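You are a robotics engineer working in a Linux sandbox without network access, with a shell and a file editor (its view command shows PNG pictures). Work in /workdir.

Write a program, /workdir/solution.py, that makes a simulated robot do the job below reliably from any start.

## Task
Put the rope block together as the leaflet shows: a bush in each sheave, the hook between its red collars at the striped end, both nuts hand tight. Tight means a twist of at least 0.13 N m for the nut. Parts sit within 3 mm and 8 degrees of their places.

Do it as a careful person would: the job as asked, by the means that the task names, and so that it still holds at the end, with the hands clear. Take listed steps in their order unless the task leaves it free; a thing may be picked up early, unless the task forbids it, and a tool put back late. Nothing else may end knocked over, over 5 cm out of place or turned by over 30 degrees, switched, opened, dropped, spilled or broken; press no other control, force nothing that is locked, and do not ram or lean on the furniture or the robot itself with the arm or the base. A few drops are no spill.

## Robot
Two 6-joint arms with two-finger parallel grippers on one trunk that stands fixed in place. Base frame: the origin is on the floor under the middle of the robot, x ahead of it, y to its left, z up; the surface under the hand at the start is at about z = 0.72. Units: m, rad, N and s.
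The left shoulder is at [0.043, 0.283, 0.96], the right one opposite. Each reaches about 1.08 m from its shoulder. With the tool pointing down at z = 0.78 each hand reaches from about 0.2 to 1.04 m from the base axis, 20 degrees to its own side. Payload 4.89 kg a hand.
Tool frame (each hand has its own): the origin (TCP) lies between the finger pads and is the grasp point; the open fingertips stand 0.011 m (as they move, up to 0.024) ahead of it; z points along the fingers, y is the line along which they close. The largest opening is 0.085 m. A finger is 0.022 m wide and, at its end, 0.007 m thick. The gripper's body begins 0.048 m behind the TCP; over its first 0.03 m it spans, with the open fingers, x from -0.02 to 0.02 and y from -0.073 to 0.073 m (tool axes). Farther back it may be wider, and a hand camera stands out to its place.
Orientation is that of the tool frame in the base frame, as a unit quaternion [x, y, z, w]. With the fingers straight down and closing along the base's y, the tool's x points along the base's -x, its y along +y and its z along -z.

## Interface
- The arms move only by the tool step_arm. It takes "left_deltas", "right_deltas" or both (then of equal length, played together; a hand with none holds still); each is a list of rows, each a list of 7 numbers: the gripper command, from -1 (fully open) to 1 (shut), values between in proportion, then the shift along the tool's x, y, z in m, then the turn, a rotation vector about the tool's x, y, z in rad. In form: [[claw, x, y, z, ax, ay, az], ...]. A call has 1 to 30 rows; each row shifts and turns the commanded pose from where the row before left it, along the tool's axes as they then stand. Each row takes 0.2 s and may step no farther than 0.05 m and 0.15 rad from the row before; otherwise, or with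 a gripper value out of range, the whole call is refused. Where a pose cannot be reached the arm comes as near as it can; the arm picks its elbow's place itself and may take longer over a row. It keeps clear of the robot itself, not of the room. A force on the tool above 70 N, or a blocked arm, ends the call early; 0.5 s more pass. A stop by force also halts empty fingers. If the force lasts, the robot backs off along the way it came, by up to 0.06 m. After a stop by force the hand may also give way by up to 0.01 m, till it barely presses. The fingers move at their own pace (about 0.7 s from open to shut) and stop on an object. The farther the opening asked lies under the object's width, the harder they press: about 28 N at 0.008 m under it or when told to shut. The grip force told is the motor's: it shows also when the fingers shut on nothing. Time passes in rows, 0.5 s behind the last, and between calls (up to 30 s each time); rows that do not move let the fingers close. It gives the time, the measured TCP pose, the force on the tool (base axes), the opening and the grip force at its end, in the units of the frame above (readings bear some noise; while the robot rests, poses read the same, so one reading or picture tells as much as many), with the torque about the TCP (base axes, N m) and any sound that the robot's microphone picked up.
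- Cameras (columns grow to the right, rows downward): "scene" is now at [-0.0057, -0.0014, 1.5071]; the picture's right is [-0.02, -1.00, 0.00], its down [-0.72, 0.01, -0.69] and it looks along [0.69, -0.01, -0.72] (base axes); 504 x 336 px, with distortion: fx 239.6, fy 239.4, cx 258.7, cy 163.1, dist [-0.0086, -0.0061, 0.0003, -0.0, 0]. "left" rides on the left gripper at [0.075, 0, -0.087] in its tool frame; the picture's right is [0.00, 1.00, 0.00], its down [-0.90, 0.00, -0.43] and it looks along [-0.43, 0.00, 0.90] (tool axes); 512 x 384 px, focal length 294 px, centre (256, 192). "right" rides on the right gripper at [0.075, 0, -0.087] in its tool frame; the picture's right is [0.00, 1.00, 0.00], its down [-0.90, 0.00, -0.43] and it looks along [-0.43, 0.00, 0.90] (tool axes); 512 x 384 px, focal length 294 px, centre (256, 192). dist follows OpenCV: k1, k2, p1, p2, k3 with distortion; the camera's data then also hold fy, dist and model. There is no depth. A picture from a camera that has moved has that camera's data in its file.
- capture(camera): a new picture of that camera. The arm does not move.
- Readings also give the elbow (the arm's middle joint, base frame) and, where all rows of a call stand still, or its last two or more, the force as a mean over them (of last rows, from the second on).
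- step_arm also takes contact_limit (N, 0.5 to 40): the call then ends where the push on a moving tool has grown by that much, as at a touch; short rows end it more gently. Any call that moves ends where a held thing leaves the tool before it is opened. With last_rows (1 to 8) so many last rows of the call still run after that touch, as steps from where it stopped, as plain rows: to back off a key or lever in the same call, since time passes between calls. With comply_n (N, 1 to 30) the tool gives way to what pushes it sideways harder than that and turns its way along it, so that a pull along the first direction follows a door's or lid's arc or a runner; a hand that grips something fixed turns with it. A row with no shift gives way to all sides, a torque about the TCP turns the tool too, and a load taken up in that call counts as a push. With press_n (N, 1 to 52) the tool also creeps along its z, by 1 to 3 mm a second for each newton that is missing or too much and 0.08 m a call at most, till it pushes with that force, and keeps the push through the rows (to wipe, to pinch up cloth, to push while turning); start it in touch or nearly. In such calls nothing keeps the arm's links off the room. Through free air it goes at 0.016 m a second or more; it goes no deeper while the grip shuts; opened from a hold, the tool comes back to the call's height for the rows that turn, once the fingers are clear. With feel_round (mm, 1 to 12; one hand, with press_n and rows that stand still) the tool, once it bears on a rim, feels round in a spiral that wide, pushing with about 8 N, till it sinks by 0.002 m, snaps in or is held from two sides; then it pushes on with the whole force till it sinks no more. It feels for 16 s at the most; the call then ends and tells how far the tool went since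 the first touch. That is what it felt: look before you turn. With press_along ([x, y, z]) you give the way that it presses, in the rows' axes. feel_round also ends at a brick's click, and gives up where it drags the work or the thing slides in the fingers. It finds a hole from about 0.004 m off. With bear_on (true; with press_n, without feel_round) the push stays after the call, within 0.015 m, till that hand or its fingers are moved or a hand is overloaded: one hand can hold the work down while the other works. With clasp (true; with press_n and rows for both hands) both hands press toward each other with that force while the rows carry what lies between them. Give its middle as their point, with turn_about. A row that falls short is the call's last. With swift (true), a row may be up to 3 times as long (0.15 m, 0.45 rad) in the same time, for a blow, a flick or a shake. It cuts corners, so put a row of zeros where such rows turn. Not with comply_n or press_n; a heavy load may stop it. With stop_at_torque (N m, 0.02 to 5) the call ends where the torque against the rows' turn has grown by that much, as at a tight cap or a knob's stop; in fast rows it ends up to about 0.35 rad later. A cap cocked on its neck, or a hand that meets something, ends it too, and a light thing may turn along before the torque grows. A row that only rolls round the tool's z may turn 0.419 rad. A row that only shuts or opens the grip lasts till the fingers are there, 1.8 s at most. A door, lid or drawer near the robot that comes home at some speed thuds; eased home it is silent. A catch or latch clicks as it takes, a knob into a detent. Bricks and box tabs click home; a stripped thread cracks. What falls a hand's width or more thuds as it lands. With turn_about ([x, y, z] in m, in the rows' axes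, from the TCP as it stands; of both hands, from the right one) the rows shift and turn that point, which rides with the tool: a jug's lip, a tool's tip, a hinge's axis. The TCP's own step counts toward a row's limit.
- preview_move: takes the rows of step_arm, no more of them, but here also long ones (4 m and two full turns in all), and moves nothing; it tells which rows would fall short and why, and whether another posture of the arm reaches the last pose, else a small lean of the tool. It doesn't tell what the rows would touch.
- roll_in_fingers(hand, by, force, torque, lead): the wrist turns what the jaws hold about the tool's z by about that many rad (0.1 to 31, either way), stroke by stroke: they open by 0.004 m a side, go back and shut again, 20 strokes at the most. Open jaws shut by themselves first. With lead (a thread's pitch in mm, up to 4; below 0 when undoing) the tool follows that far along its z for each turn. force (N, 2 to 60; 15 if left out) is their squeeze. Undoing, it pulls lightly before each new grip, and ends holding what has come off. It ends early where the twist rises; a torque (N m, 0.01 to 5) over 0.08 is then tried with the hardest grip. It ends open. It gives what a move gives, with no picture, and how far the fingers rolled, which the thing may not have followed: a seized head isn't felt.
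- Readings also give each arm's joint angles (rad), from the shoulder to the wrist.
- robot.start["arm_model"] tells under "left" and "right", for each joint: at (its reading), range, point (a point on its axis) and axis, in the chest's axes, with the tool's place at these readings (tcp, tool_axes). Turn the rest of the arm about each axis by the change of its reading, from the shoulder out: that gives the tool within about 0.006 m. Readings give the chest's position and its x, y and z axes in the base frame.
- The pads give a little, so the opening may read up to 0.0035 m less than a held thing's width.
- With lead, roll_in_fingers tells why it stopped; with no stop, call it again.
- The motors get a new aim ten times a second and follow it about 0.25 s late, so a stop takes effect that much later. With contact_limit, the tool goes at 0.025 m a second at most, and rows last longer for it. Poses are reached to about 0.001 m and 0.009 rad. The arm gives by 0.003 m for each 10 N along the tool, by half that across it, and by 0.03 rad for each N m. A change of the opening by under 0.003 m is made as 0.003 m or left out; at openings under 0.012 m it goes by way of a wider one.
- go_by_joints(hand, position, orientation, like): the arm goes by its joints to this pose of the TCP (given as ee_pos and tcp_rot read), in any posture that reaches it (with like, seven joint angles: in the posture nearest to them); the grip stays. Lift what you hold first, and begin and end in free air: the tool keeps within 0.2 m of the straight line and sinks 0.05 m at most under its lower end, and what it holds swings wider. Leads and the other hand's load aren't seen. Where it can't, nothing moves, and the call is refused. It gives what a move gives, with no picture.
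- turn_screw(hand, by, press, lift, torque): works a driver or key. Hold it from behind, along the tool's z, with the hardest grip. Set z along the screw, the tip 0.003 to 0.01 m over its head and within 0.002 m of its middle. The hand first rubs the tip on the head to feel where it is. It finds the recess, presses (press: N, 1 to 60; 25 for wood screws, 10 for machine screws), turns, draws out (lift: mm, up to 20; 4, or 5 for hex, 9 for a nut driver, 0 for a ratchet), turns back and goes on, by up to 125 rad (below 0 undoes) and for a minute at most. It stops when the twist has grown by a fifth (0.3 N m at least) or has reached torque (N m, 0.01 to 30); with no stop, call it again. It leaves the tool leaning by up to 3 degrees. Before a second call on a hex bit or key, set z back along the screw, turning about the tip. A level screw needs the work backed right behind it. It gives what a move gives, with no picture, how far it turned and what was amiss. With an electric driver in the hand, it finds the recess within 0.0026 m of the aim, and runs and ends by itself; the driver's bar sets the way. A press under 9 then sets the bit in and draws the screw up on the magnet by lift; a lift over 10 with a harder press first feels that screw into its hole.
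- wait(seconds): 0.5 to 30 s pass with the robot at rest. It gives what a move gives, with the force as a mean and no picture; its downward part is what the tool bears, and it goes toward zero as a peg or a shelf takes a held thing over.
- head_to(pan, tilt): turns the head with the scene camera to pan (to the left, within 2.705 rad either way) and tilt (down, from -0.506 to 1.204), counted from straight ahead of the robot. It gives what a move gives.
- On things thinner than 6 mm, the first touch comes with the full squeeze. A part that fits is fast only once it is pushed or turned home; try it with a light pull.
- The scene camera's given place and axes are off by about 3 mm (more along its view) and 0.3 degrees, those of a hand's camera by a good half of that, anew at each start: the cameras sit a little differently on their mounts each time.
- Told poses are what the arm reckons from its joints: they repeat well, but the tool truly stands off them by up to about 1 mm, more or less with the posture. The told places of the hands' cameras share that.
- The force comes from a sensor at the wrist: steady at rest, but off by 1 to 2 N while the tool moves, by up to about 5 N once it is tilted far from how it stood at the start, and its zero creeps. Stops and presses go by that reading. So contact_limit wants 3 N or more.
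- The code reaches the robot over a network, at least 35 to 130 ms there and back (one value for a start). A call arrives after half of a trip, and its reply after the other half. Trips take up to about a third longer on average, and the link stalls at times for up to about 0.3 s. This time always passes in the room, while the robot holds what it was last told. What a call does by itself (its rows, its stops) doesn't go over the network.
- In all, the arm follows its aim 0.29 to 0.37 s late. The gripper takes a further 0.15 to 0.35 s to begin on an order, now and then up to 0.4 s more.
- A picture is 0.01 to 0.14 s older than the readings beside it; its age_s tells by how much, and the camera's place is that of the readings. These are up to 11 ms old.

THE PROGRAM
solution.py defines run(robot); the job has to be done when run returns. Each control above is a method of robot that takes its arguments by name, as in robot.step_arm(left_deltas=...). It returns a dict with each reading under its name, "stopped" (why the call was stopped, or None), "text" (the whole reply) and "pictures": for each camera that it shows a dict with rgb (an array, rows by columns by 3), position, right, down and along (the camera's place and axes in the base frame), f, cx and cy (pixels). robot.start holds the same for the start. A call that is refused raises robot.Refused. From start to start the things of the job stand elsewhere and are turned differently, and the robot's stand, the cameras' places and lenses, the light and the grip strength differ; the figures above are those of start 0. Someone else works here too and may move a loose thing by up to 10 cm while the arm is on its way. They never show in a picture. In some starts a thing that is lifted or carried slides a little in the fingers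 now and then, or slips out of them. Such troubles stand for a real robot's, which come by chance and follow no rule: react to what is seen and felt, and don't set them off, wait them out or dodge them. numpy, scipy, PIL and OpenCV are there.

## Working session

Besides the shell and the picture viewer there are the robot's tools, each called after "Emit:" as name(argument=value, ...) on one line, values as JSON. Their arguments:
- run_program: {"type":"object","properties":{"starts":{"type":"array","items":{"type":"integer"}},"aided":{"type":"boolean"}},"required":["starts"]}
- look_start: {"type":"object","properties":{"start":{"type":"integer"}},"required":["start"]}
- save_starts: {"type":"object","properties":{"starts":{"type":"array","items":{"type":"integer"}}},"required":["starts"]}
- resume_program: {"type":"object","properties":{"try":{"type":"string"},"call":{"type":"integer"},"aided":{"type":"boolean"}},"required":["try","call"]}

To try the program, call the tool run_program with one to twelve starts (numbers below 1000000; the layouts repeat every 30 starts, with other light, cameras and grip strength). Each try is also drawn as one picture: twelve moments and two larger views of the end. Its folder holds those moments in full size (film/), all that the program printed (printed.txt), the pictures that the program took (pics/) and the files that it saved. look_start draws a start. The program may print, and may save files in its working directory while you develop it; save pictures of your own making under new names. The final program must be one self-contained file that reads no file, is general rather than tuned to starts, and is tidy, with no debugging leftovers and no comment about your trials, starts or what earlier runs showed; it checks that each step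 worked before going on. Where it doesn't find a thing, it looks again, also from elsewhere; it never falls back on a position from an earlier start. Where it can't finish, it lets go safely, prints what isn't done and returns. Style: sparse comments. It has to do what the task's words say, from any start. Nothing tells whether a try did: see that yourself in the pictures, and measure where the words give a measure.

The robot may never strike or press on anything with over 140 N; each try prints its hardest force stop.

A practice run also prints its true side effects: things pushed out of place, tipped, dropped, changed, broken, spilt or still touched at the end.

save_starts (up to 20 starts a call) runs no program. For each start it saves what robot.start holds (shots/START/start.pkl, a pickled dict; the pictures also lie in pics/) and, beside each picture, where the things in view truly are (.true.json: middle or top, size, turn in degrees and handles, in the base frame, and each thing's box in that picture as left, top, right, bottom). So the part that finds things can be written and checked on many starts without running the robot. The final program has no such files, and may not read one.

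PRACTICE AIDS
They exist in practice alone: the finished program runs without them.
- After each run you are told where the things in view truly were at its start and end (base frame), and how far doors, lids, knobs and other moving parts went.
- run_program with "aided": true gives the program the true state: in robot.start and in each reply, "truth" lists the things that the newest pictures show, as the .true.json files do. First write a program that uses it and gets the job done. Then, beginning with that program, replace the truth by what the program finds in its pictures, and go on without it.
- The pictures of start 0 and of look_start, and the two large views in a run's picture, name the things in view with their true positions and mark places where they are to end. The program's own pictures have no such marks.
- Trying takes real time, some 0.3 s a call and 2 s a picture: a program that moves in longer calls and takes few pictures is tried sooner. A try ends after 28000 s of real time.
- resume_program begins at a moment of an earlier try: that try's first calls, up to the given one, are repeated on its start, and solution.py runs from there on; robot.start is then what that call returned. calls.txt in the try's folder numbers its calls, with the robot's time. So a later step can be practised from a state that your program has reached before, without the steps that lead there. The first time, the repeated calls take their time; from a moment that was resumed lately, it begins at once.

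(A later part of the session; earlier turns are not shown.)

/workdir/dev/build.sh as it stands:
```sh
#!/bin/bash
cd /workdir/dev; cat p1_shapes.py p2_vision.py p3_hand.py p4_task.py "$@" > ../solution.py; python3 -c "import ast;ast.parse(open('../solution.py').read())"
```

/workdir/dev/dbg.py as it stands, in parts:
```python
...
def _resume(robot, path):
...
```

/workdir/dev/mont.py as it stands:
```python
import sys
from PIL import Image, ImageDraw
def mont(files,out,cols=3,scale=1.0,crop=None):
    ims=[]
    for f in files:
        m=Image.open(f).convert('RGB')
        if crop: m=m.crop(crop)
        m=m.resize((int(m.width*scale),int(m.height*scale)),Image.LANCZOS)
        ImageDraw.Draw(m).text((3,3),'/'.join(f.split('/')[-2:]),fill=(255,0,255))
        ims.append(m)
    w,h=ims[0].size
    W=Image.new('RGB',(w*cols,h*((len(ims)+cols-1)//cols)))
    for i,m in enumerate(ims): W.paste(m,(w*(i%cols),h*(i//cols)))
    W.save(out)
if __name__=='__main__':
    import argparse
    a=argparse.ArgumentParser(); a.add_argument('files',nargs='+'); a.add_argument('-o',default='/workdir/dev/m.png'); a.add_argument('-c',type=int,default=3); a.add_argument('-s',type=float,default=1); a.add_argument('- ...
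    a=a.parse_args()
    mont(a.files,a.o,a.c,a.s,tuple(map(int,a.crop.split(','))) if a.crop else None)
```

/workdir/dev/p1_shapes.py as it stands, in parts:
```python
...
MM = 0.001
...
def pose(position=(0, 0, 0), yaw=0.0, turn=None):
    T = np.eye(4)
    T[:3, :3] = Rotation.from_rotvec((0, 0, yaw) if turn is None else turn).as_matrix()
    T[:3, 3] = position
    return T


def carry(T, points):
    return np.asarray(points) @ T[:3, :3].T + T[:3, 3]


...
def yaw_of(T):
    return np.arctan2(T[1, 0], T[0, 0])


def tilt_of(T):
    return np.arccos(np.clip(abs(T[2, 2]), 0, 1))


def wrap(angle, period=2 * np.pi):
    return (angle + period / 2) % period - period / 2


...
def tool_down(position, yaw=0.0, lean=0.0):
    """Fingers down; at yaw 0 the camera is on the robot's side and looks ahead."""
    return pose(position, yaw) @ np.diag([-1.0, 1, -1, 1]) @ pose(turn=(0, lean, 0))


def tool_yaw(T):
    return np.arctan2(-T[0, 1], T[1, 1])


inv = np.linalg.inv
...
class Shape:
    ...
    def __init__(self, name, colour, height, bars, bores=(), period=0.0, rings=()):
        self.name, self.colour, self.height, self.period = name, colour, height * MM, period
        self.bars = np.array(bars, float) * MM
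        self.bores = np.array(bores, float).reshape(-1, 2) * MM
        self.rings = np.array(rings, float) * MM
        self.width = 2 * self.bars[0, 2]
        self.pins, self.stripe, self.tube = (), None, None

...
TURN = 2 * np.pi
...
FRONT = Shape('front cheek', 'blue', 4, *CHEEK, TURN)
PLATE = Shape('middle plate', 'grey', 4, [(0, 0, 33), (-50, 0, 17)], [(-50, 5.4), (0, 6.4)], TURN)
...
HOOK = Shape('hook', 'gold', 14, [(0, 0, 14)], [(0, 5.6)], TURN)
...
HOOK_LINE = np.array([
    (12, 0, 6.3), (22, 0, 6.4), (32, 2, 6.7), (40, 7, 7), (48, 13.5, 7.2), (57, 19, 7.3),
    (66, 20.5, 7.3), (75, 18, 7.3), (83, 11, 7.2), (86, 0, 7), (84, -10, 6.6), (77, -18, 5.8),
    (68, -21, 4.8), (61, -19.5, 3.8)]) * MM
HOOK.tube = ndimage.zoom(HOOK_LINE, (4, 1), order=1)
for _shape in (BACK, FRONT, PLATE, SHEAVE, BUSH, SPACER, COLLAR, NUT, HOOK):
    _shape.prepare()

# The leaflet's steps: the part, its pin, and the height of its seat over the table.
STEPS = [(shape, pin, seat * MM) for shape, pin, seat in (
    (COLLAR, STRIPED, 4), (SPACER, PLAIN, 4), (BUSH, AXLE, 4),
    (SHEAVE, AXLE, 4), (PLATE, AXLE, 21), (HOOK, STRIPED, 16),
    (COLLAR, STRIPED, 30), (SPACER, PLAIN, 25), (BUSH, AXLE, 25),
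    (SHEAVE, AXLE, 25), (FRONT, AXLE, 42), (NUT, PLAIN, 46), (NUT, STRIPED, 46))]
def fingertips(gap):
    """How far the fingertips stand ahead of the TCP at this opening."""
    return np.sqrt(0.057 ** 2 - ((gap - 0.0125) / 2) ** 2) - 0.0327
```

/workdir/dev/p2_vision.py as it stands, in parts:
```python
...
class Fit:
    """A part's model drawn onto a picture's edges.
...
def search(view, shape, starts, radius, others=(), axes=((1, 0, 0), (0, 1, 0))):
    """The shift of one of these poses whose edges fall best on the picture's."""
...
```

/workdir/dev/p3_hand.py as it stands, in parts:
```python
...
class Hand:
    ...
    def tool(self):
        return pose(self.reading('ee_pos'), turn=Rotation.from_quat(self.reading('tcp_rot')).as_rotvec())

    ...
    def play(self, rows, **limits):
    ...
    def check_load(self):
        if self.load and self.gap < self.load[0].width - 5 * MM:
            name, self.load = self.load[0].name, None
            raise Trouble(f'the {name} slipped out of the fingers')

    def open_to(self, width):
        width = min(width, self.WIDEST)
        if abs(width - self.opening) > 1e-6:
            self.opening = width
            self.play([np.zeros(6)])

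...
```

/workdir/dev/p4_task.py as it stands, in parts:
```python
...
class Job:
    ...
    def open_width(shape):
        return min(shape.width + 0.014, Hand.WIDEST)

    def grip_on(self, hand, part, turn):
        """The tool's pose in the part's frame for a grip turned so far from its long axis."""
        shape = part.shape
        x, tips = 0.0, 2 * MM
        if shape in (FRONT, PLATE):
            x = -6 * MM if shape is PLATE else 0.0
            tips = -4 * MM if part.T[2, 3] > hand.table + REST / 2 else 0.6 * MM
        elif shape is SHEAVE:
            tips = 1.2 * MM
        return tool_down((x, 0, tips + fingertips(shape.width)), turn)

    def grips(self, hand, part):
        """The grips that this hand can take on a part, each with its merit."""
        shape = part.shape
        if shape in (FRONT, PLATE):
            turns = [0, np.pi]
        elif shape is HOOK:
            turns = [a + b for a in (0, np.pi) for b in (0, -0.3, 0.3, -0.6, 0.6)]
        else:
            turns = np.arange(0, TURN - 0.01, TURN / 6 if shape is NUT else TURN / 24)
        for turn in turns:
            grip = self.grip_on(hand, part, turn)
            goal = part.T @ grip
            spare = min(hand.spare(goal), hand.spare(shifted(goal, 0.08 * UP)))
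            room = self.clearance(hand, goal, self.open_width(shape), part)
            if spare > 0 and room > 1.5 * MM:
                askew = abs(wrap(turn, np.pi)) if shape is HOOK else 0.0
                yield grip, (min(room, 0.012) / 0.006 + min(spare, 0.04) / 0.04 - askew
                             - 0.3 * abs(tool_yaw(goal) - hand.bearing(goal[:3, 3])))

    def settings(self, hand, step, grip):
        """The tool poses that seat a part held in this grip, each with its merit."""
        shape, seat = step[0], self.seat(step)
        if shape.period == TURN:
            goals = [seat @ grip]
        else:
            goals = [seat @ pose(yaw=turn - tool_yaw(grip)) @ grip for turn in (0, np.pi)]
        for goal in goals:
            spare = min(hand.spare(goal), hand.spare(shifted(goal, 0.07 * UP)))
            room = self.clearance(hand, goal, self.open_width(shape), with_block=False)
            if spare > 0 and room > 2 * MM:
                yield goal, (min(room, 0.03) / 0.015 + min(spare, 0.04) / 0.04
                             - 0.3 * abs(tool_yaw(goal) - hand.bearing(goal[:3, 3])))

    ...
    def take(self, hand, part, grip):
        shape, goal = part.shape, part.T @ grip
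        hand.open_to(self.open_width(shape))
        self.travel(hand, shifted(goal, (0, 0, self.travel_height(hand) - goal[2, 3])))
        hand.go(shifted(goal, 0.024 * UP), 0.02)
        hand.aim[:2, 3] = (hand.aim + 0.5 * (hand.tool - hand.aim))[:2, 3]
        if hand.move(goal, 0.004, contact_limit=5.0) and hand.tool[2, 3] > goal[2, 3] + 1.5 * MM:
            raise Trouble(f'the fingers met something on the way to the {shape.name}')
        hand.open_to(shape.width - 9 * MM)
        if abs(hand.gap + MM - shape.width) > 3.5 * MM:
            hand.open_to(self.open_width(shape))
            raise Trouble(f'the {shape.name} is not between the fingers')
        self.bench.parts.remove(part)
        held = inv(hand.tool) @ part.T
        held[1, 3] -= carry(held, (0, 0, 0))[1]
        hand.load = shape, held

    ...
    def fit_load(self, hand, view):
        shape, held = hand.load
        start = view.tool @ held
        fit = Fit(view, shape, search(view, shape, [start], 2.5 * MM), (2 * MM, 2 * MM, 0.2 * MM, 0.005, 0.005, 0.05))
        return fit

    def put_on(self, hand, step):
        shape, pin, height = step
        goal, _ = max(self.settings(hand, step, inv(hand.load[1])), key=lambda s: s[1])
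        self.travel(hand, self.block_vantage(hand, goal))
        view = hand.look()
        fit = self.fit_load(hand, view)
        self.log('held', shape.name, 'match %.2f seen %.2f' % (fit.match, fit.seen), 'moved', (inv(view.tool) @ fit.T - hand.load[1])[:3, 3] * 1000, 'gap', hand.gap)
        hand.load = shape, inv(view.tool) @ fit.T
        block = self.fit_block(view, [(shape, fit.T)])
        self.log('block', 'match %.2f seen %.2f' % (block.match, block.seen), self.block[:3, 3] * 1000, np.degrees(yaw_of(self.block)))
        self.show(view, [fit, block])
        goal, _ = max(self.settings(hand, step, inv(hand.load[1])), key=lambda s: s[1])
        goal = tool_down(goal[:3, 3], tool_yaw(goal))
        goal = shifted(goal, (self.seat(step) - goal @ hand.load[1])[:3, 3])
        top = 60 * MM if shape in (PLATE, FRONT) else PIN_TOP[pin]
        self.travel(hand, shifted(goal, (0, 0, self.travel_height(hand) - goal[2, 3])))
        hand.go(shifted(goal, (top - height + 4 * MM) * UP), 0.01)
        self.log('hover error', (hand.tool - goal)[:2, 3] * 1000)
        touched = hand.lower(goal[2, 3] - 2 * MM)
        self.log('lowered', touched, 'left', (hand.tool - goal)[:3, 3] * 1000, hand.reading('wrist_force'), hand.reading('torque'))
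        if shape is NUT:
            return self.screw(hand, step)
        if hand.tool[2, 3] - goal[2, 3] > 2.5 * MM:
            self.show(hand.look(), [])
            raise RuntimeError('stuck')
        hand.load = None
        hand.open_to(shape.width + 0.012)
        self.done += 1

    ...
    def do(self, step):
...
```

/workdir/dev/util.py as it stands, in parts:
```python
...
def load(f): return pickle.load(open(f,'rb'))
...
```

View /workdir/dev/m.png

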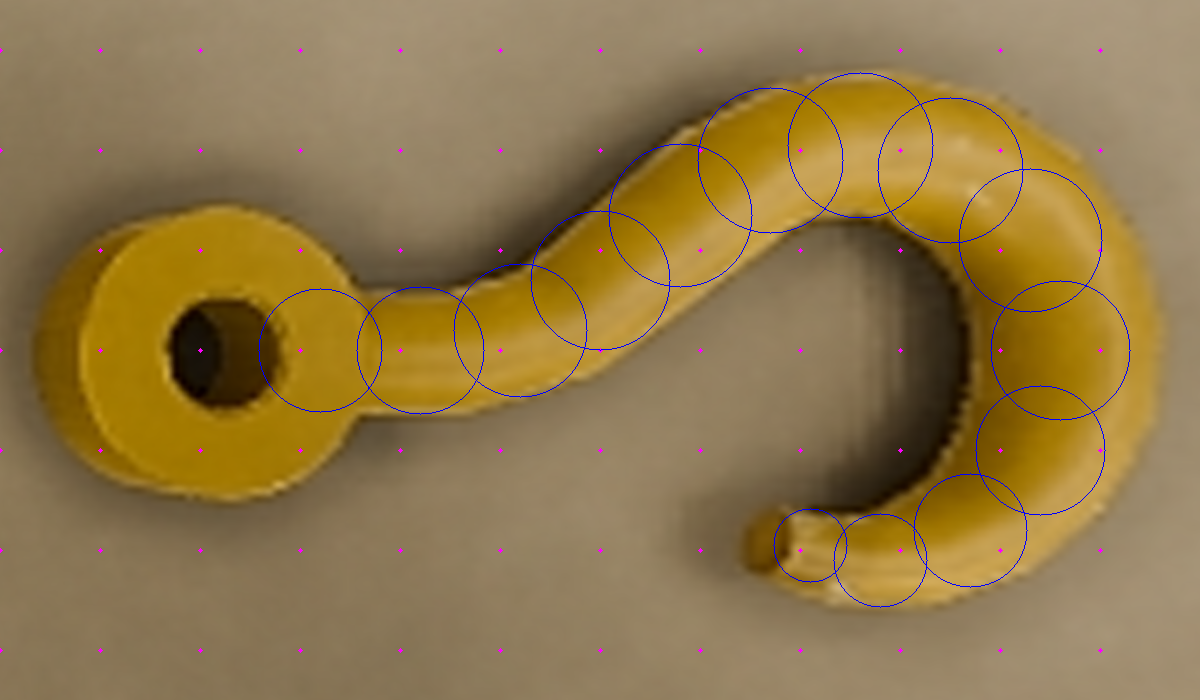

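```bash
cd /workdir/dev; python3 - <<'E'
import re
s=open('p1_shapes.py').read()
s=s.replace("""        self.width = 2 * self.bars[0, 2]
""","""        self.width = self.pinch = 2 * self.bars[0, 2]
        self.handle = np.eye(4)
""")
s=s.replace("""HOOK.tube = ndimage.zoom(HOOK_LINE, (4, 1), order=1)
""","""HOOK.tube = ndimage.zoom(HOOK_LINE, (4, 1), order=1)
HOOK.handle, HOOK.pinch = pose((45 * MM, 11 * MM, 0), np.radians(38)), 14.5 * MM
PLATE.handle = pose((-6 * MM, 0, 0))
""")
open('p1_shapes.py','w').write(s)
s=open('p4_task.py').read()
s=s.replace("return min(shape.width + 0.014, Hand.WIDEST)","return min(shape.pinch + 0.014, Hand.WIDEST)")
s=s.replace("""        x, tips = 0.0, 2 * MM
        if shape in (FRONT, PLATE):
            x = -6 * MM if shape is PLATE else 0.0
""","""        tips = 2 * MM
        if shape in (FRONT, PLATE):
""")
s=s.replace("return tool_down((x, 0, tips + fingertips(shape.width)), turn)","return shape.handle @ tool_down((0, 0, tips + fingertips(shape.pinch)), turn)")
s=s.replace("""        if shape in (FRONT, PLATE):
            turns = [0, np.pi]
        elif shape is HOOK:
            turns = [a + b for a in (0, np.pi) for b in (0, -0.3, 0.3, -0.6, 0.6)]
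""","""        if shape.period == TURN:
            turns = [0, np.pi]
""")
s=s.replace("askew = abs(wrap(turn, np.pi)) if shape is HOOK else 0.0","askew = turn if shape is HOOK else 0.0")
s=s.replace("hand.open_to(shape.width - 9 * MM)","hand.open_to(shape.pinch - 9 * MM if shape.pinch > 0.021 else 0.0)")
s=s.replace("abs(hand.gap + MM - shape.width) > 3.5 * MM","abs(hand.gap + MM - shape.pinch) > 3.5 * MM")
s=s.replace("held[1, 3] -= carry(held, (0, 0, 0))[1]","held[1, 3] -= (held @ shape.handle)[1, 3]")
s=s.replace("hand.open_to(shape.width + 0.012)","hand.open_to(shape.pinch + 0.012)")
s=s.replace("""        fit = Fit(view, shape, search(view, shape, [start], 2.5 * MM), (2 * MM, 2 * MM, 0.2 * MM, 0.005, 0.005, 0.05))
""","""        turns = np.arange(-3, 4) * 0.025 if shape.period == TURN else [0.0]
        starts = [start @ shape.handle @ pose(yaw=t) @ inv(shape.handle) for t in turns]
        fit = Fit(view, shape, search(view, shape, starts, 2.5 * MM), (2 * MM, 2 * MM, 0.2 * MM, 0.005, 0.005, 0.05))
""")
s=s.replace("""        goal = tool_down(goal[:3, 3], tool_yaw(goal))
""","""        goal = tool_down(goal[:3, 3], tool_yaw(goal))
        self.log('held tilt', np.degrees(tilt_of(hand.load[1])), 'yaw', np.degrees(yaw_of(hand.load[1])))
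""")
open('p4_task.py','w').write(s)
s=open('p3_hand.py').read()
s=s.replace("self.load[0].width - 5 * MM","self.load[0].pinch - 5 * MM")
open('p3_hand.py','w').write(s)
E
cat > e4.py <<'E'
def run(robot):
    job = _resume(robot, '/workdir/runs/008_start0/state05.pkl')
    try:
        while job.done < len(STEPS):
            job.checkpoint(); job.do(STEPS[job.done])
    except Exception: print(_tb.format_exc())
E
./build.sh dbg.py e4.py
```

```text
(no output)
```

Emit:
resume_program(try="008_start0", call=118, aided=true)

```text
start 0: the program ran to its end; ended at 305 s after 65 calls; force stops 0; side effects: pb bush is still touched; picture: runs/009_start0/film.png
truly, at the start (base frame, m): back cheek middle [0.713, -0.013, 0.75], turned 2.0 degrees; middle plate middle [0.743, 0.209, 0.736], turned -56.0 degrees; front cheek middle [0.837, 0.249, 0.736], turned -56.0 degrees; sheave middle [0.628, 0.212, 0.728], turned 75.0 degrees; bronze bush middle [0.606, -0.024, 0.728], turned -109.0 degrees; long spacer middle [0.741, 0.083, 0.728], turned -61.0 degrees; hook collar middle [0.619, -0.082, 0.726], turned -101.0 degrees; sheave middle [0.617, 0.351, 0.728], turned 4.0 degrees; bronze bush middle [0.691, -0.096, 0.728], turned -66.0 degrees; long spacer middle [0.617, 0.11, 0.728], turned 164.0 degrees; hook collar middle [0.763, -0.096, 0.726], turned -94.0 degrees; hook middle [0.86, -0.085, 0.727], turned -114.0 degrees; nut middle [0.581, -0.167, 0.725], turned 71.0 degrees; nut middle [0.591, -0.262, 0.725], turned -70.0 degrees; plate rest middle [0.79, 0.228, 0.727], turned -56.0 degrees
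truly, at the end (base frame, m): back cheek middle [0.715, -0.014, 0.75], turned 1.0 degrees; middle plate middle [0.69, -0.015, 0.743], turned 1.0 degrees; front cheek middle [0.837, 0.249, 0.736], turned -56.0 degrees; sheave middle [0.706, -0.014, 0.732], turned 44.0 degrees; bronze bush middle [0.707, -0.014, 0.732], turned -125.0 degrees; long spacer middle [0.657, -0.014, 0.753], turned -82.0 degrees; hook collar middle [0.773, -0.013, 0.73], turned -125.0 degrees; sheave middle [0.617, 0.351, 0.728], turned 4.0 degrees; bronze bush middle [0.707, -0.014, 0.776], turned -83.0 degrees; long spacer middle [0.656, -0.015, 0.732], turned 128.0 degrees; hook collar middle [0.773, -0.013, 0.757], turned -102.0 degrees; hook middle [0.815, -0.015, 0.74], turned -4.0 degrees; plate rest middle [0.79, 0.228, 0.727], turned -56.0 degrees; leaflet middle [1.072, 0.075, 0.853], turned -103.0 degrees; stove leg middle [0.677, 0.845, 0.808], turned -90.0 degrees
[118 202s] === step 5 hook 
[123 214s] part hook right [876.24 -44.94 719.98] -113.50634268756885 0.625668466091156
[131 228s] held hook match 0.64 seen 0.66 moved [-0.09 -0.13  0.05] gap 0.0127
[131 228s] block match 0.82 seen 0.48 [705.09 -13.05 719.53] 2.128125469737496
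[131 228s] held tilt 0.09627867193410514 yaw -142.12652803091285
[133 231s] hover error [ 0.47 -0.06]
[134 234s] lowered False left [ 0.37  0.34 -0.58] [1.1, 0.4, 1.5] [-0.03, 0.13, 0.02]
[135 236s] === step 6 collar 
[139 241s] part collar right [763.71 -95.1  719.52] -5.714959697639703 0.9363636374473572
[147 252s] held collar match 0.69 seen 0.62 moved [-0.12 -0.06  0.06] gap 0.0239
[147 252s] block match 0.84 seen 0.50 [707.26 -13.5  719.75] 1.0689670924614345
[147 252s] held tilt 0.24296419890376844 yaw -164.76525134298294
[149 255s] hover error [0.49 0.12]
[150 258s] lowered True left [0.19 0.02 0.22] [1.2, 0.2, 1.5] [-0.02, 0.08, 0.02]
[151 260s] === step 7 spacer 
[155 264s] part spacer right [741.08  83.9  719.51] -9.11589188831688 0.9742801189422607
[163 276s] held spacer match 0.73 seen 0.50 moved [-0.36 -0.02  0.06] gap 0.0177
[163 276s] block match 0.83 seen 0.60 [707.31 -13.17 720.12] 0.8922718714294953
[163 276s] held tilt 0.2568723490425633 yaw -150.01864359153313
[165 279s] hover error [-0.19  0.04]
[166 282s] lowered False left [ 0.31  0.24 -0.57] [-0.3, 0.1, 0.7] [-0.04, -0.06, 0.02]
[167 283s] === step 8 bush 
[171 288s] part bush right [691.92 -95.01 719.91] 2.305278908987636 0.8545454740524292
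[179 300s] held bush match 0.72 seen 0.52 moved [ 0.64 -0.18 -0.01] gap 0.0195
[179 300s] block match 0.83 seen 0.55 [706.98 -12.93 720.14] 0.7369026389931721
[179 300s] held tilt 0.12678521992300334 yaw -165.16995972402236
[181 304s] hover error [ 0.2  -0.05]
[182 305s] lowered True left [ 0.1  -0.35 21.47] [-0.2, -0.3, -0.7] [-0.07, 0.06, 0.01]
Traceback (most recent call last):
  File "solution.py", line 1169, in run
    job.checkpoint(); job.do(STEPS[job.done])
                      ~~~~~~^^^^^^^^^^^^^^^^^
  File "solution.py", line 1094, in do
    self.put_on(hand2, step)
    ~~~~~~~~~~~^^^^^^^^^^^^^
  File "solution.py", line 1065, in put_on
    raise RuntimeError('stuck')
RuntimeError: stuck
```

```bash
cd /workdir; ls runs/009_start0/d*.png; python3 dev/mont.py runs/009_start0/d131.png runs/009_start0/d147.png runs/009_start0/d179.png runs/009_start0/d183.png -c 2 -s 0.9 -o dev/m.png
```

```text
runs/009_start0/d131.png
runs/009_start0/d147.png
runs/009_start0/d163.png
runs/009_start0/d179.png
runs/009_start0/d183.png
```

View /workdir/dev/m.png

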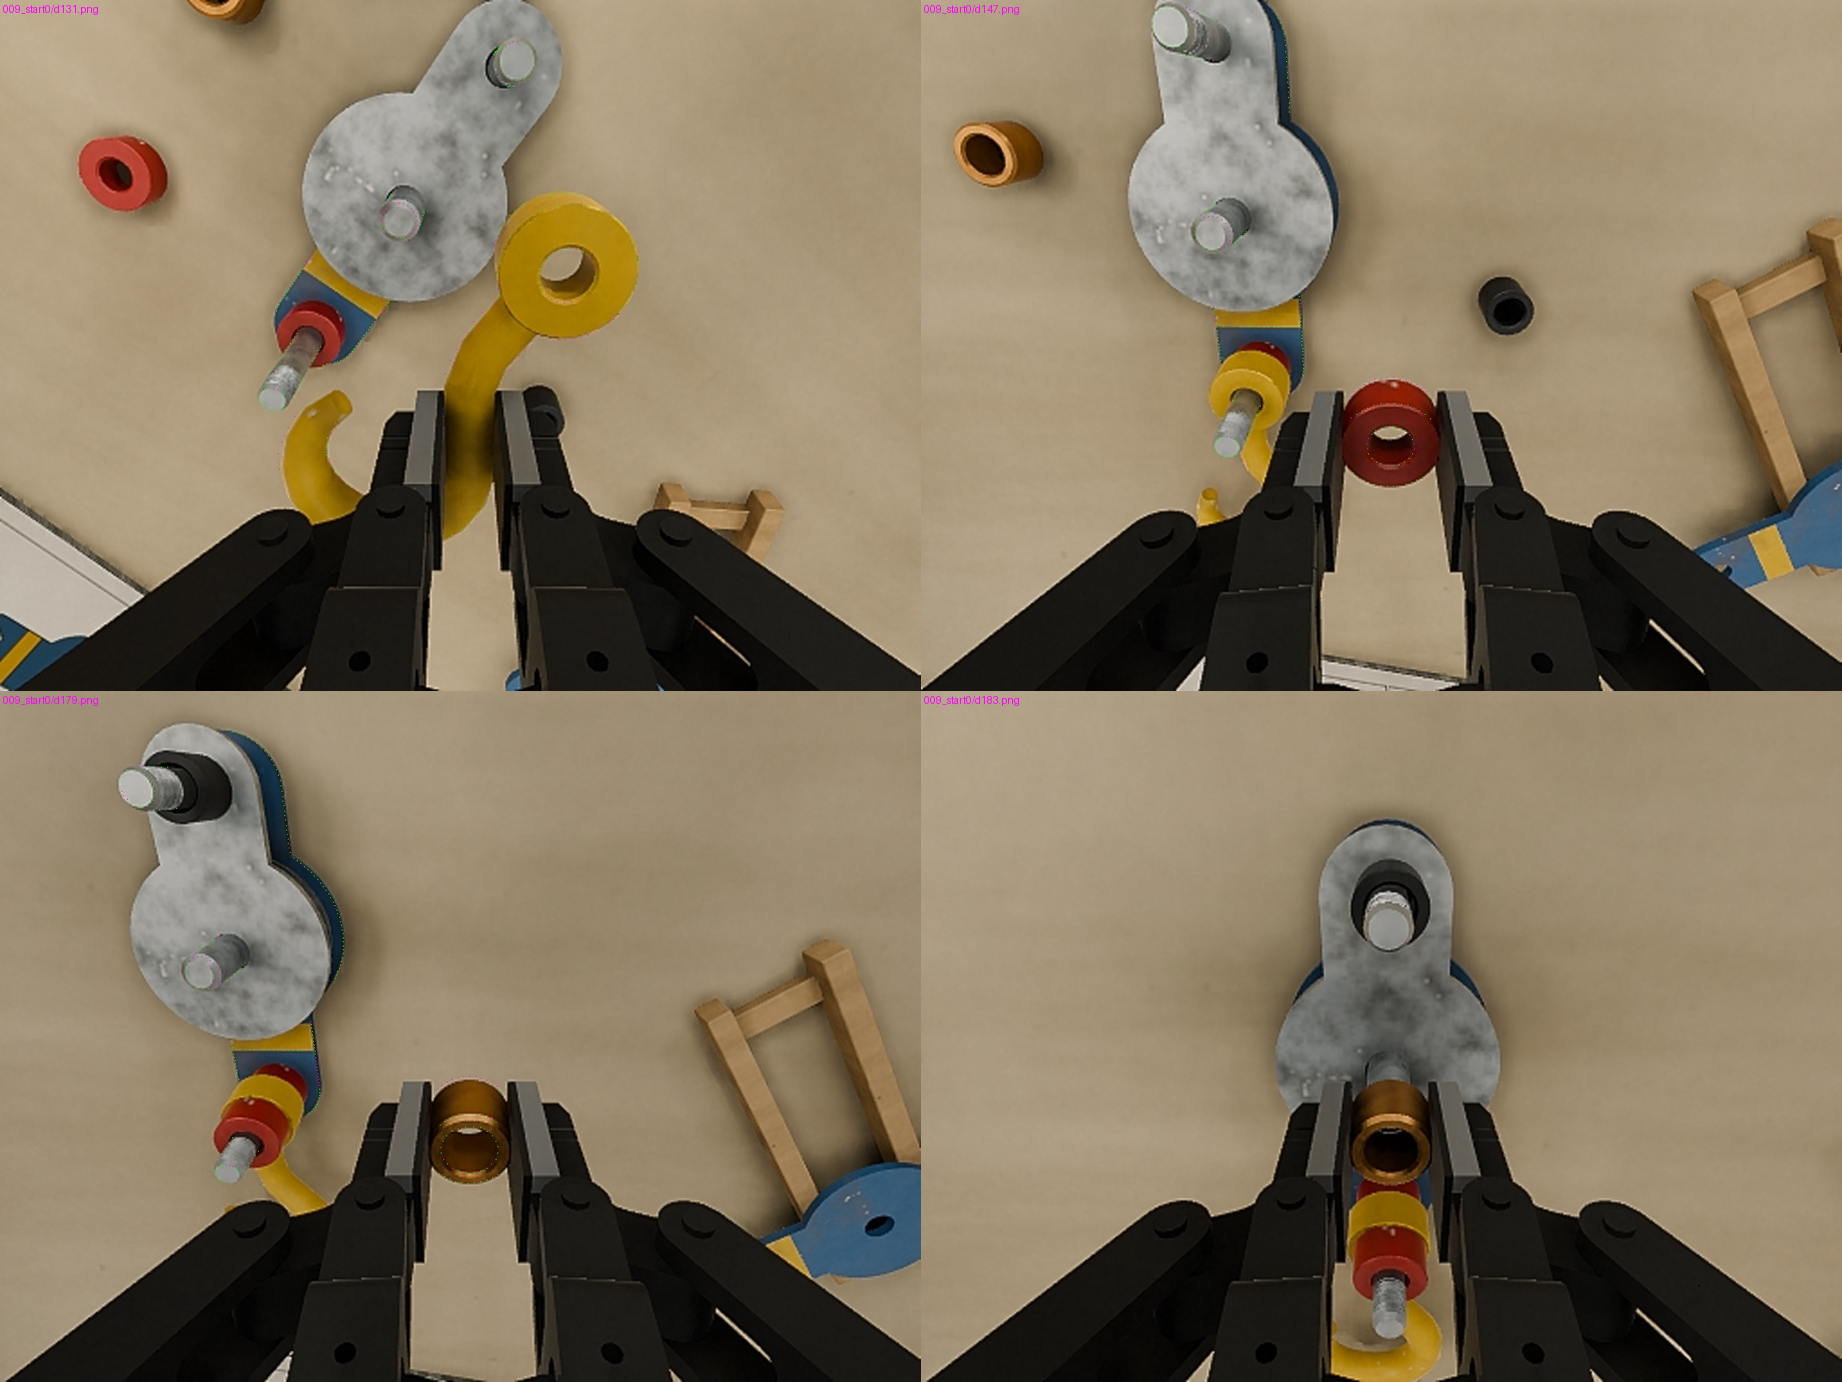

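```bash
cd /workdir; tail -5 runs/009_start0/calls.txt; cat > solution.py <<'E'
import numpy as np
def run(robot):
    def show(r):
        print(r['t'], np.round(r['right_ee_pos'],4), r['right_wrist_force'], r['right_torque'], r['right_finger_gap'], r['stopped'])
        print(r['text'].split('head pan')[1][:600])
    show(robot.start)
    claw=1.0
    show(robot.step_arm(right_deltas=[[claw,0,0,0,0,0,0]]*2, press_n=6.0, feel_round=2.0))
    show(robot.wait(seconds=0.5))
E
```

```text
179 300.5 s capture
180 302.0 s step_arm
181 303.5 s step_arm
182 304.9 s step_arm
183 305.0 s capture
```

Emit:
resume_program(try="009_start0", call=182, aided=true)

```text
start 0: the program ran to its end; ended at 325 s after 2 calls; force stops 0; side effects: pb bush is still touched; picture: runs/010_start0/film.png
truly, at the start (base frame, m): back cheek middle [0.713, -0.013, 0.75], turned 2.0 degrees; middle plate middle [0.743, 0.209, 0.736], turned -56.0 degrees; front cheek middle [0.837, 0.249, 0.736], turned -56.0 degrees; sheave middle [0.628, 0.212, 0.728], turned 75.0 degrees; bronze bush middle [0.606, -0.024, 0.728], turned -109.0 degrees; long spacer middle [0.741, 0.083, 0.728], turned -61.0 degrees; hook collar middle [0.619, -0.082, 0.726], turned -101.0 degrees; sheave middle [0.617, 0.351, 0.728], turned 4.0 degrees; bronze bush middle [0.691, -0.096, 0.728], turned -66.0 degrees; long spacer middle [0.617, 0.11, 0.728], turned 164.0 degrees; hook collar middle [0.763, -0.096, 0.726], turned -94.0 degrees; hook middle [0.86, -0.085, 0.727], turned -114.0 degrees; nut middle [0.581, -0.167, 0.725], turned 71.0 degrees; nut middle [0.591, -0.262, 0.725], turned -70.0 degrees; plate rest middle [0.79, 0.228, 0.727], turned -56.0 degrees
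truly, at the end (base frame, m): back cheek middle [0.714, -0.014, 0.75], turned 1.0 degrees; middle plate middle [0.69, -0.014, 0.743], turned 0.0 degrees; front cheek middle [0.837, 0.249, 0.736], turned -56.0 degrees; sheave middle [0.706, -0.013, 0.732], turned 44.0 degrees; long spacer middle [0.657, -0.014, 0.753], turned -82.0 degrees; hook collar middle [0.772, -0.013, 0.73], turned -126.0 degrees; sheave middle [0.617, 0.351, 0.728], turned 4.0 degrees; bronze bush middle [0.706, -0.014, 0.753], turned -88.0 degrees; hook collar middle [0.772, -0.013, 0.757], turned -105.0 degrees; hook middle [0.815, -0.017, 0.74], turned -7.0 degrees; plate rest middle [0.79, 0.228, 0.727], turned -56.0 degrees; leaflet middle [1.072, 0.075, 0.853], turned -103.0 degrees; stove leg middle [0.677, 0.845, 0.808], turned -90.0 degrees
304.9 [ 0.707  -0.0131  0.7922] [-0.2, -0.3, -0.7] [-0.07, 0.06, 0.01] 0.0195 stopped in row 4 (right hand): the force on the tool changed by as much as was asked; the commanded pose now lies on the row's line, as far along as the tool got
, tilt: [-0.017, 0.808]
stopped in row 4 (right hand): the force on the tool changed by as much as was asked; the commanded pose now lies on the row's line, as far along as the tool got
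324.3 [ 0.7063 -0.0126  0.77  ] [1.5, -1.0, 5.6] [-0.05, 0.02, 0.04] 0.0195 None
, tilt: [-0.017, 0.808]
325.4 [ 0.7063 -0.0126  0.77  ] [1.3, -0.5, 5.7] [-0.06, 0.05, 0.01] 0.0195 None
, tilt: [-0.017, 0.808]
```

```bash
cd /workdir/dev; python3 - <<'E'
s=open('p4_task.py').read()
s=s.replace("""        if hand.tool[2, 3] - goal[2, 3] > 2.5 * MM:
            self.show""","""        if hand.tool[2, 3] - goal[2, 3] > 2.5 * MM:
            hand.play(np.zeros((2, 6)), press_n=6.0, feel_round=2.0)
            hand.aim = hand.tool
            self.log('felt', (hand.tool - goal)[:3, 3] * 1000, self.rig.now['text'].split('head pan')[1])
        if hand.tool[2, 3] - goal[2, 3] > 2.5 * MM:
            self.show""")
open('p4_task.py','w').write(s)
E
cat > e4.py <<'E'
def run(robot):
    job = _resume(robot, '/workdir/runs/009_start0/state08.pkl')
    try:
        while job.done < len(STEPS)-1:
            job.checkpoint(); job.do(STEPS[job.done])
    except Exception: print(_tb.format_exc())
E
./build.sh dbg.py e4.py
```

```text
(no output)
```

Emit:
resume_program(try="009_start0", call=167, aided=true)

```text
start 0: the program ran to its end; ended at 581 s after 77 calls; force stops 0; side effects: none; picture: runs/011_start0/film.png
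truly, at the start (base frame, m): back cheek middle [0.713, -0.013, 0.75], turned 2.0 degrees; middle plate middle [0.743, 0.209, 0.736], turned -56.0 degrees; front cheek middle [0.837, 0.249, 0.736], turned -56.0 degrees; sheave middle [0.628, 0.212, 0.728], turned 75.0 degrees; bronze bush middle [0.606, -0.024, 0.728], turned -109.0 degrees; long spacer middle [0.741, 0.083, 0.728], turned -61.0 degrees; hook collar middle [0.619, -0.082, 0.726], turned -101.0 degrees; sheave middle [0.617, 0.351, 0.728], turned 4.0 degrees; bronze bush middle [0.691, -0.096, 0.728], turned -66.0 degrees; long spacer middle [0.617, 0.11, 0.728], turned 164.0 degrees; hook collar middle [0.763, -0.096, 0.726], turned -94.0 degrees; hook middle [0.86, -0.085, 0.727], turned -114.0 degrees; nut middle [0.581, -0.167, 0.725], turned 71.0 degrees; nut middle [0.591, -0.262, 0.725], turned -70.0 degrees; plate rest middle [0.79, 0.228, 0.727], turned -56.0 degrees
truly, at the end (base frame, m): back cheek middle [0.713, -0.028, 0.75], turned -12.0 degrees; middle plate middle [0.689, -0.024, 0.743], turned -12.0 degrees; front cheek middle [0.713, -0.028, 0.764], turned -12.0 degrees; sheave middle [0.706, -0.026, 0.732], turned 32.0 degrees; long spacer middle [0.656, -0.016, 0.753], turned -95.0 degrees; hook collar middle [0.77, -0.041, 0.73], turned -137.0 degrees; sheave middle [0.706, -0.027, 0.753], turned -11.0 degrees; bronze bush middle [0.706, -0.027, 0.753], turned -95.0 degrees; hook collar middle [0.77, -0.04, 0.756], turned -115.0 degrees; hook middle [0.811, -0.052, 0.743], turned -17.0 degrees; nut middle [0.656, -0.016, 0.771], turned 26.0 degrees; plate rest middle [0.79, 0.228, 0.727], turned -56.0 degrees; leaflet middle [1.072, 0.075, 0.853], turned -103.0 degrees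; stove leg middle [0.677, 0.845, 0.808], turned -90.0 degrees
78045654
[196 329s] held sheave match 0.73 seen 0.89 moved [-0.26 -1.15 -0.39] gap 0.0573
[196 329s] block match 0.70 seen 0.49 [705.65 -15.14 720.08] 0.7882064147440042
[196 329s] held tilt 0.19531416969307122 yaw -165.99011827476238
[198 332s] hover error [0.03 0.29]
[199 335s] lowered True left [0.33 0.09 0.54] [-0.5, -0.3, -1.6] [0.05, -0.07, 0.02]
[200 336s] === step 10 front cheek 
[204 342s] part front cheek left [831.03 254.27 734.2 ] -55.83944177226376 0.9752318859100342
[212 355s] held front cheek match 0.88 seen 0.84 moved [ 1.38 -1.12  0.06] gap 0.066
[212 355s] block match 0.84 seen 0.42 [705.58 -14.47 720.85] 0.681326088360133
[212 355s] held tilt 0.1087479002280555 yaw 179.96650399996543
[214 358s] hover error [-0.07 -0.06]
[215 361s] lowered True left [-0.07 -0.26  0.09] [0.2, 0.3, -1.5] [-0.02, 0.01, 0.02]
[216 362s] === step 11 nut 
[221 372s] part nut right [ 581.72 -166.48  719.94] 11.113050939759384 1.0
[229 385s] held nut match 0.96 seen 0.79 moved [-0.28 -0.07 -0.  ] gap 0.0195
[229 385s] block match 0.75 seen 0.46 [707.   -13.23 720.24] 0.7990619211044743
[229 385s] held tilt 0.05996558395909766 yaw -179.92029068760507
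[231 388s] hover error [-0.1   0.16]
[232 389s] lowered True left [ 0.2  -0.34  8.61] [0.2, 0.4, 0.5] [-0.07, 0.0, 0.03]
[232 389s] === step 11 nut nut
[234 452s] rolled , tilt: [-0.017, 0.808]
fingers rolled: 14.992
strokes: 7 z 4.706849011375858 42.305575371092985 [-0.4, 0.1, 0.2] [-0.02, -0.05, 0.01] 0.0295
[236 506s] rolled , tilt: [-0.017, 0.808]
fingers rolled: 14.992
strokes: 6 z 1.8095474877619644 -96.48478926834063 [0.2, 0.8, -0.1] [-0.15, 0.04, 0.02] 0.0295
   [238] stopped: the twist at the wrist rose to the torque asked for
[238 553s] rolled , tilt: [-0.017, 0.808]
fingers rolled: 8.517
strokes: 5
stopped: the twist at the wrist rose to the torque asked for z 0.6059694836523244 7.22596892253067 [0.2, 0.1, -0.2] [-0.03, 0.03, 0.0] 0.0304
   [240] stopped: the twist at the wrist rose to the torque asked for
[240 566s] rolled , tilt: [-0.017, 0.808]
fingers rolled: 0.017
strokes: 2
stopped: the twist at the wrist rose to the torque asked for z 0.6056887819066992 1.7201066209438827 [-0.6, 0.1, -0.3] [-0.03, -0.09, 0.01] 0.0264
   [242] stopped: the twist at the wrist rose to the torque asked for
[242 579s] rolled , tilt: [-0.017, 0.808]
fingers rolled: 0.017
strokes: 2
stopped: the twist at the wrist rose to the torque asked for z 0.704527466444449 -2.405439200241979 [-0.8, -0.2, 0.0] [0.02, -0.1, 0.0] 0.0264
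```

```bash
cd /workdir; head -22 runs/011_start0/printed.txt | cut -c1-200; ls runs/011_start0/d*.png; python3 dev/mont.py runs/011_start0/d{229,233,235,237,239,243}.png -c 3 -s 0.62 -o dev/m.png
```

```text
[167 283s] === step 8 bush 
[171 288s] part bush right [692.11 -94.89 719.98] 1.4367148457635694 0.8818181753158569
[179 300s] held bush match 0.70 seen 0.50 moved [ 0.88  0.05 -0.  ] gap 0.0195
[179 300s] block match 0.82 seen 0.55 [706.96 -13.   720.1 ] 0.6615136441050633
[179 300s] held tilt 0.11642273352957755 yaw -164.88583291895424
[181 303s] hover error [-0.02 -0.85]
[182 306s] lowered True left [ 0.28 -0.55  0.09] [0.0, 0.3, 0.6] [-0.04, -0.02, 0.04]
[183 307s] === step 9 sheave 
[188 316s] part sheave left [615.65 349.95 720.02] -13.080356052991103 0.9488723278045654
[196 329s] held sheave match 0.73 seen 0.89 moved [-0.26 -1.15 -0.39] gap 0.0573
[196 329s] block match 0.70 seen 0.49 [705.65 -15.14 720.08] 0.7882064147440042
[196 329s] held tilt 0.19531416969307122 yaw -165.99011827476238
[198 332s] hover error [0.03 0.29]
[199 335s] lowered True left [0.33 0.09 0.54] [-0.5, -0.3, -1.6] [0.05, -0.07, 0.02]
[200 336s] === step 10 front cheek 
[204 342s] part front cheek left [831.03 254.27 734.2 ] -55.83944177226376 0.9752318859100342
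[212 355s] held front cheek match 0.88 seen 0.84 moved [ 1.38 -1.12  0.06] gap 0.066
[212 355s] block match 0.84 seen 0.42 [705.58 -14.47 720.85] 0.681326088360133
[212 355s] held tilt 0.1087479002280555 yaw 179.96650399996543
[214 358s] hover error [-0.07 -0.06]
[215 361s] lowered True left [-0.07 -0.26  0.09] [0.2, 0.3, -1.5] [-0.02, 0.01, 0.02]
[216 362s] === step 11 nut 
runs/011_start0/d179.png
runs/011_start0/d196.png
runs/011_start0/d212.png
runs/011_start0/d229.png
runs/011_start0/d233.png
runs/011_start0/d235.png
runs/011_start0/d237.png
runs/011_start0/d239.png
runs/011_start0/d241.png
runs/011_start0/d243.png
```

View /workdir/dev/m.png

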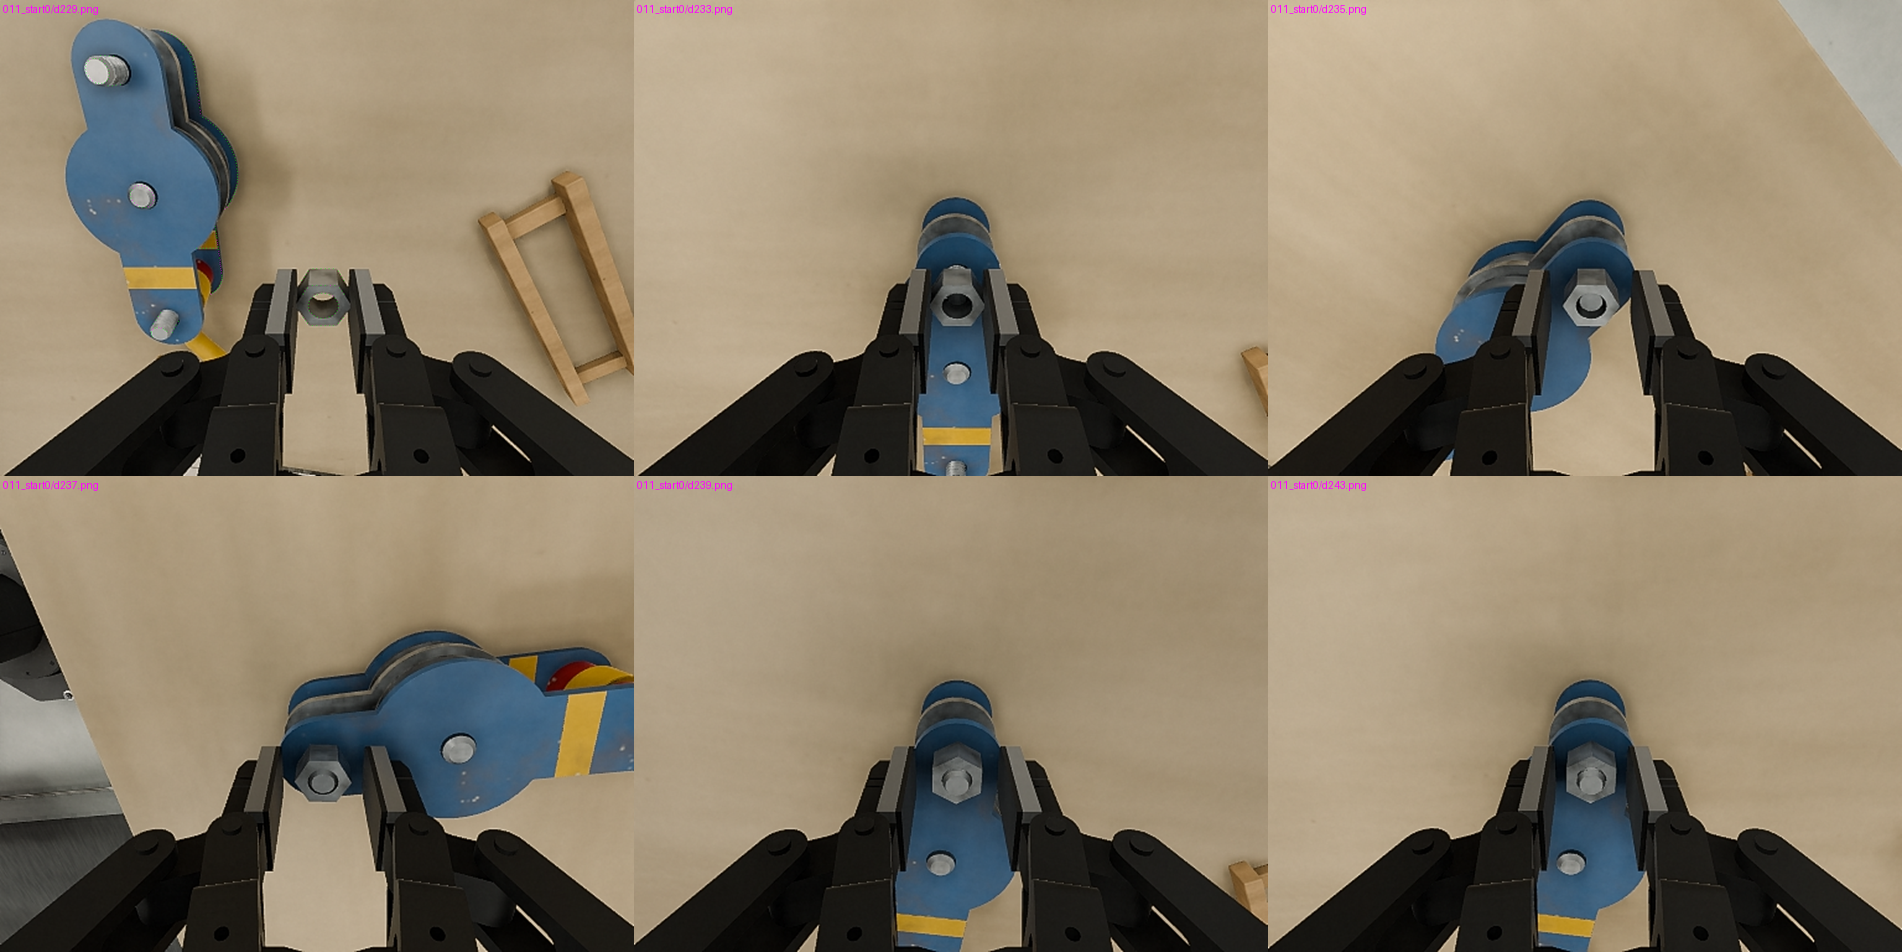

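```bash
cd /workdir; python3 - <<'E'
import pickle
d=pickle.load(open('runs/011_start0/v243.pkl','rb'))
for t in d['truth']:
    if t['name'] in('nut','hook','front cheek'): print(t)
E
sed -n '228,244p' runs/011_start0/calls.txt; cat > solution.py <<'E'
import numpy as np
from scipy.spatial.transform import Rotation
def run(robot):
    def show(r,tag=''):
        R=Rotation.from_quat(r['right_tcp_rot']).as_matrix()
        print(tag,r['t'], np.round(r['right_ee_pos'],4), 'yaw %.1f'%np.degrees(np.arctan2(-R[0,1],R[1,1])), r['right_wrist_force'], r['right_torque'], r['right_finger_gap'], r['right_grasp_force'], r['stopped'])
    show(robot.start)
    show(robot.step_arm(right_deltas=[[1.0,0,0,0,0,0,0]]),'shut')
    show(robot.wait(seconds=1),'wait')
    for i in range(12):
        show(robot.step_arm(right_deltas=[[1.0,0,0,0,0,0,0.02]]),'turn')
    show(robot.wait(seconds=2),'wait')
    show(robot.step_arm(right_deltas=[[1.0,0,0,0,0,0,0.0]]*5, press_n=20., bear_on=True),'press')
    for i in range(5):
        show(robot.step_arm(right_deltas=[[1.0,0,0,0,0,0,0.01]]*3, press_n=20., bear_on=True),'turn')
E
```

```text
{'name': 'front cheek', 'centre': [0.713, -0.028, 0.764], 'size': [0.15, 0.066, 0.004], 'yaw': -12.0, 'tilt': 0, 'foot_top_z': [0.762, 0.766]}
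{'name': 'hook', 'centre': [0.811, -0.052, 0.743], 'size': [0.112, 0.061, 0.019], 'yaw': -17.0, 'tilt': 0, 'foot_top_z': [0.733, 0.752]}
{'name': 'nut', 'centre': [0.656, -0.016, 0.771], 'size': [0.017, 0.02, 0.011], 'yaw': 26.0, 'tilt': 0, 'foot_top_z': [0.766, 0.777]}
228 384.8 s step_arm
229 384.9 s capture
230 386.5 s step_arm
231 387.7 s step_arm
232 389.4 s step_arm
233 389.5 s capture
234 452.3 s roll_in_fingers
235 452.4 s capture
236 506.3 s roll_in_fingers
237 506.4 s capture
238 553.1 s roll_in_fingers
239 553.3 s capture
240 565.9 s roll_in_fingers
241 566.1 s capture
242 579.3 s roll_in_fingers
243 579.5 s capture
244 580.9 s step_arm
```

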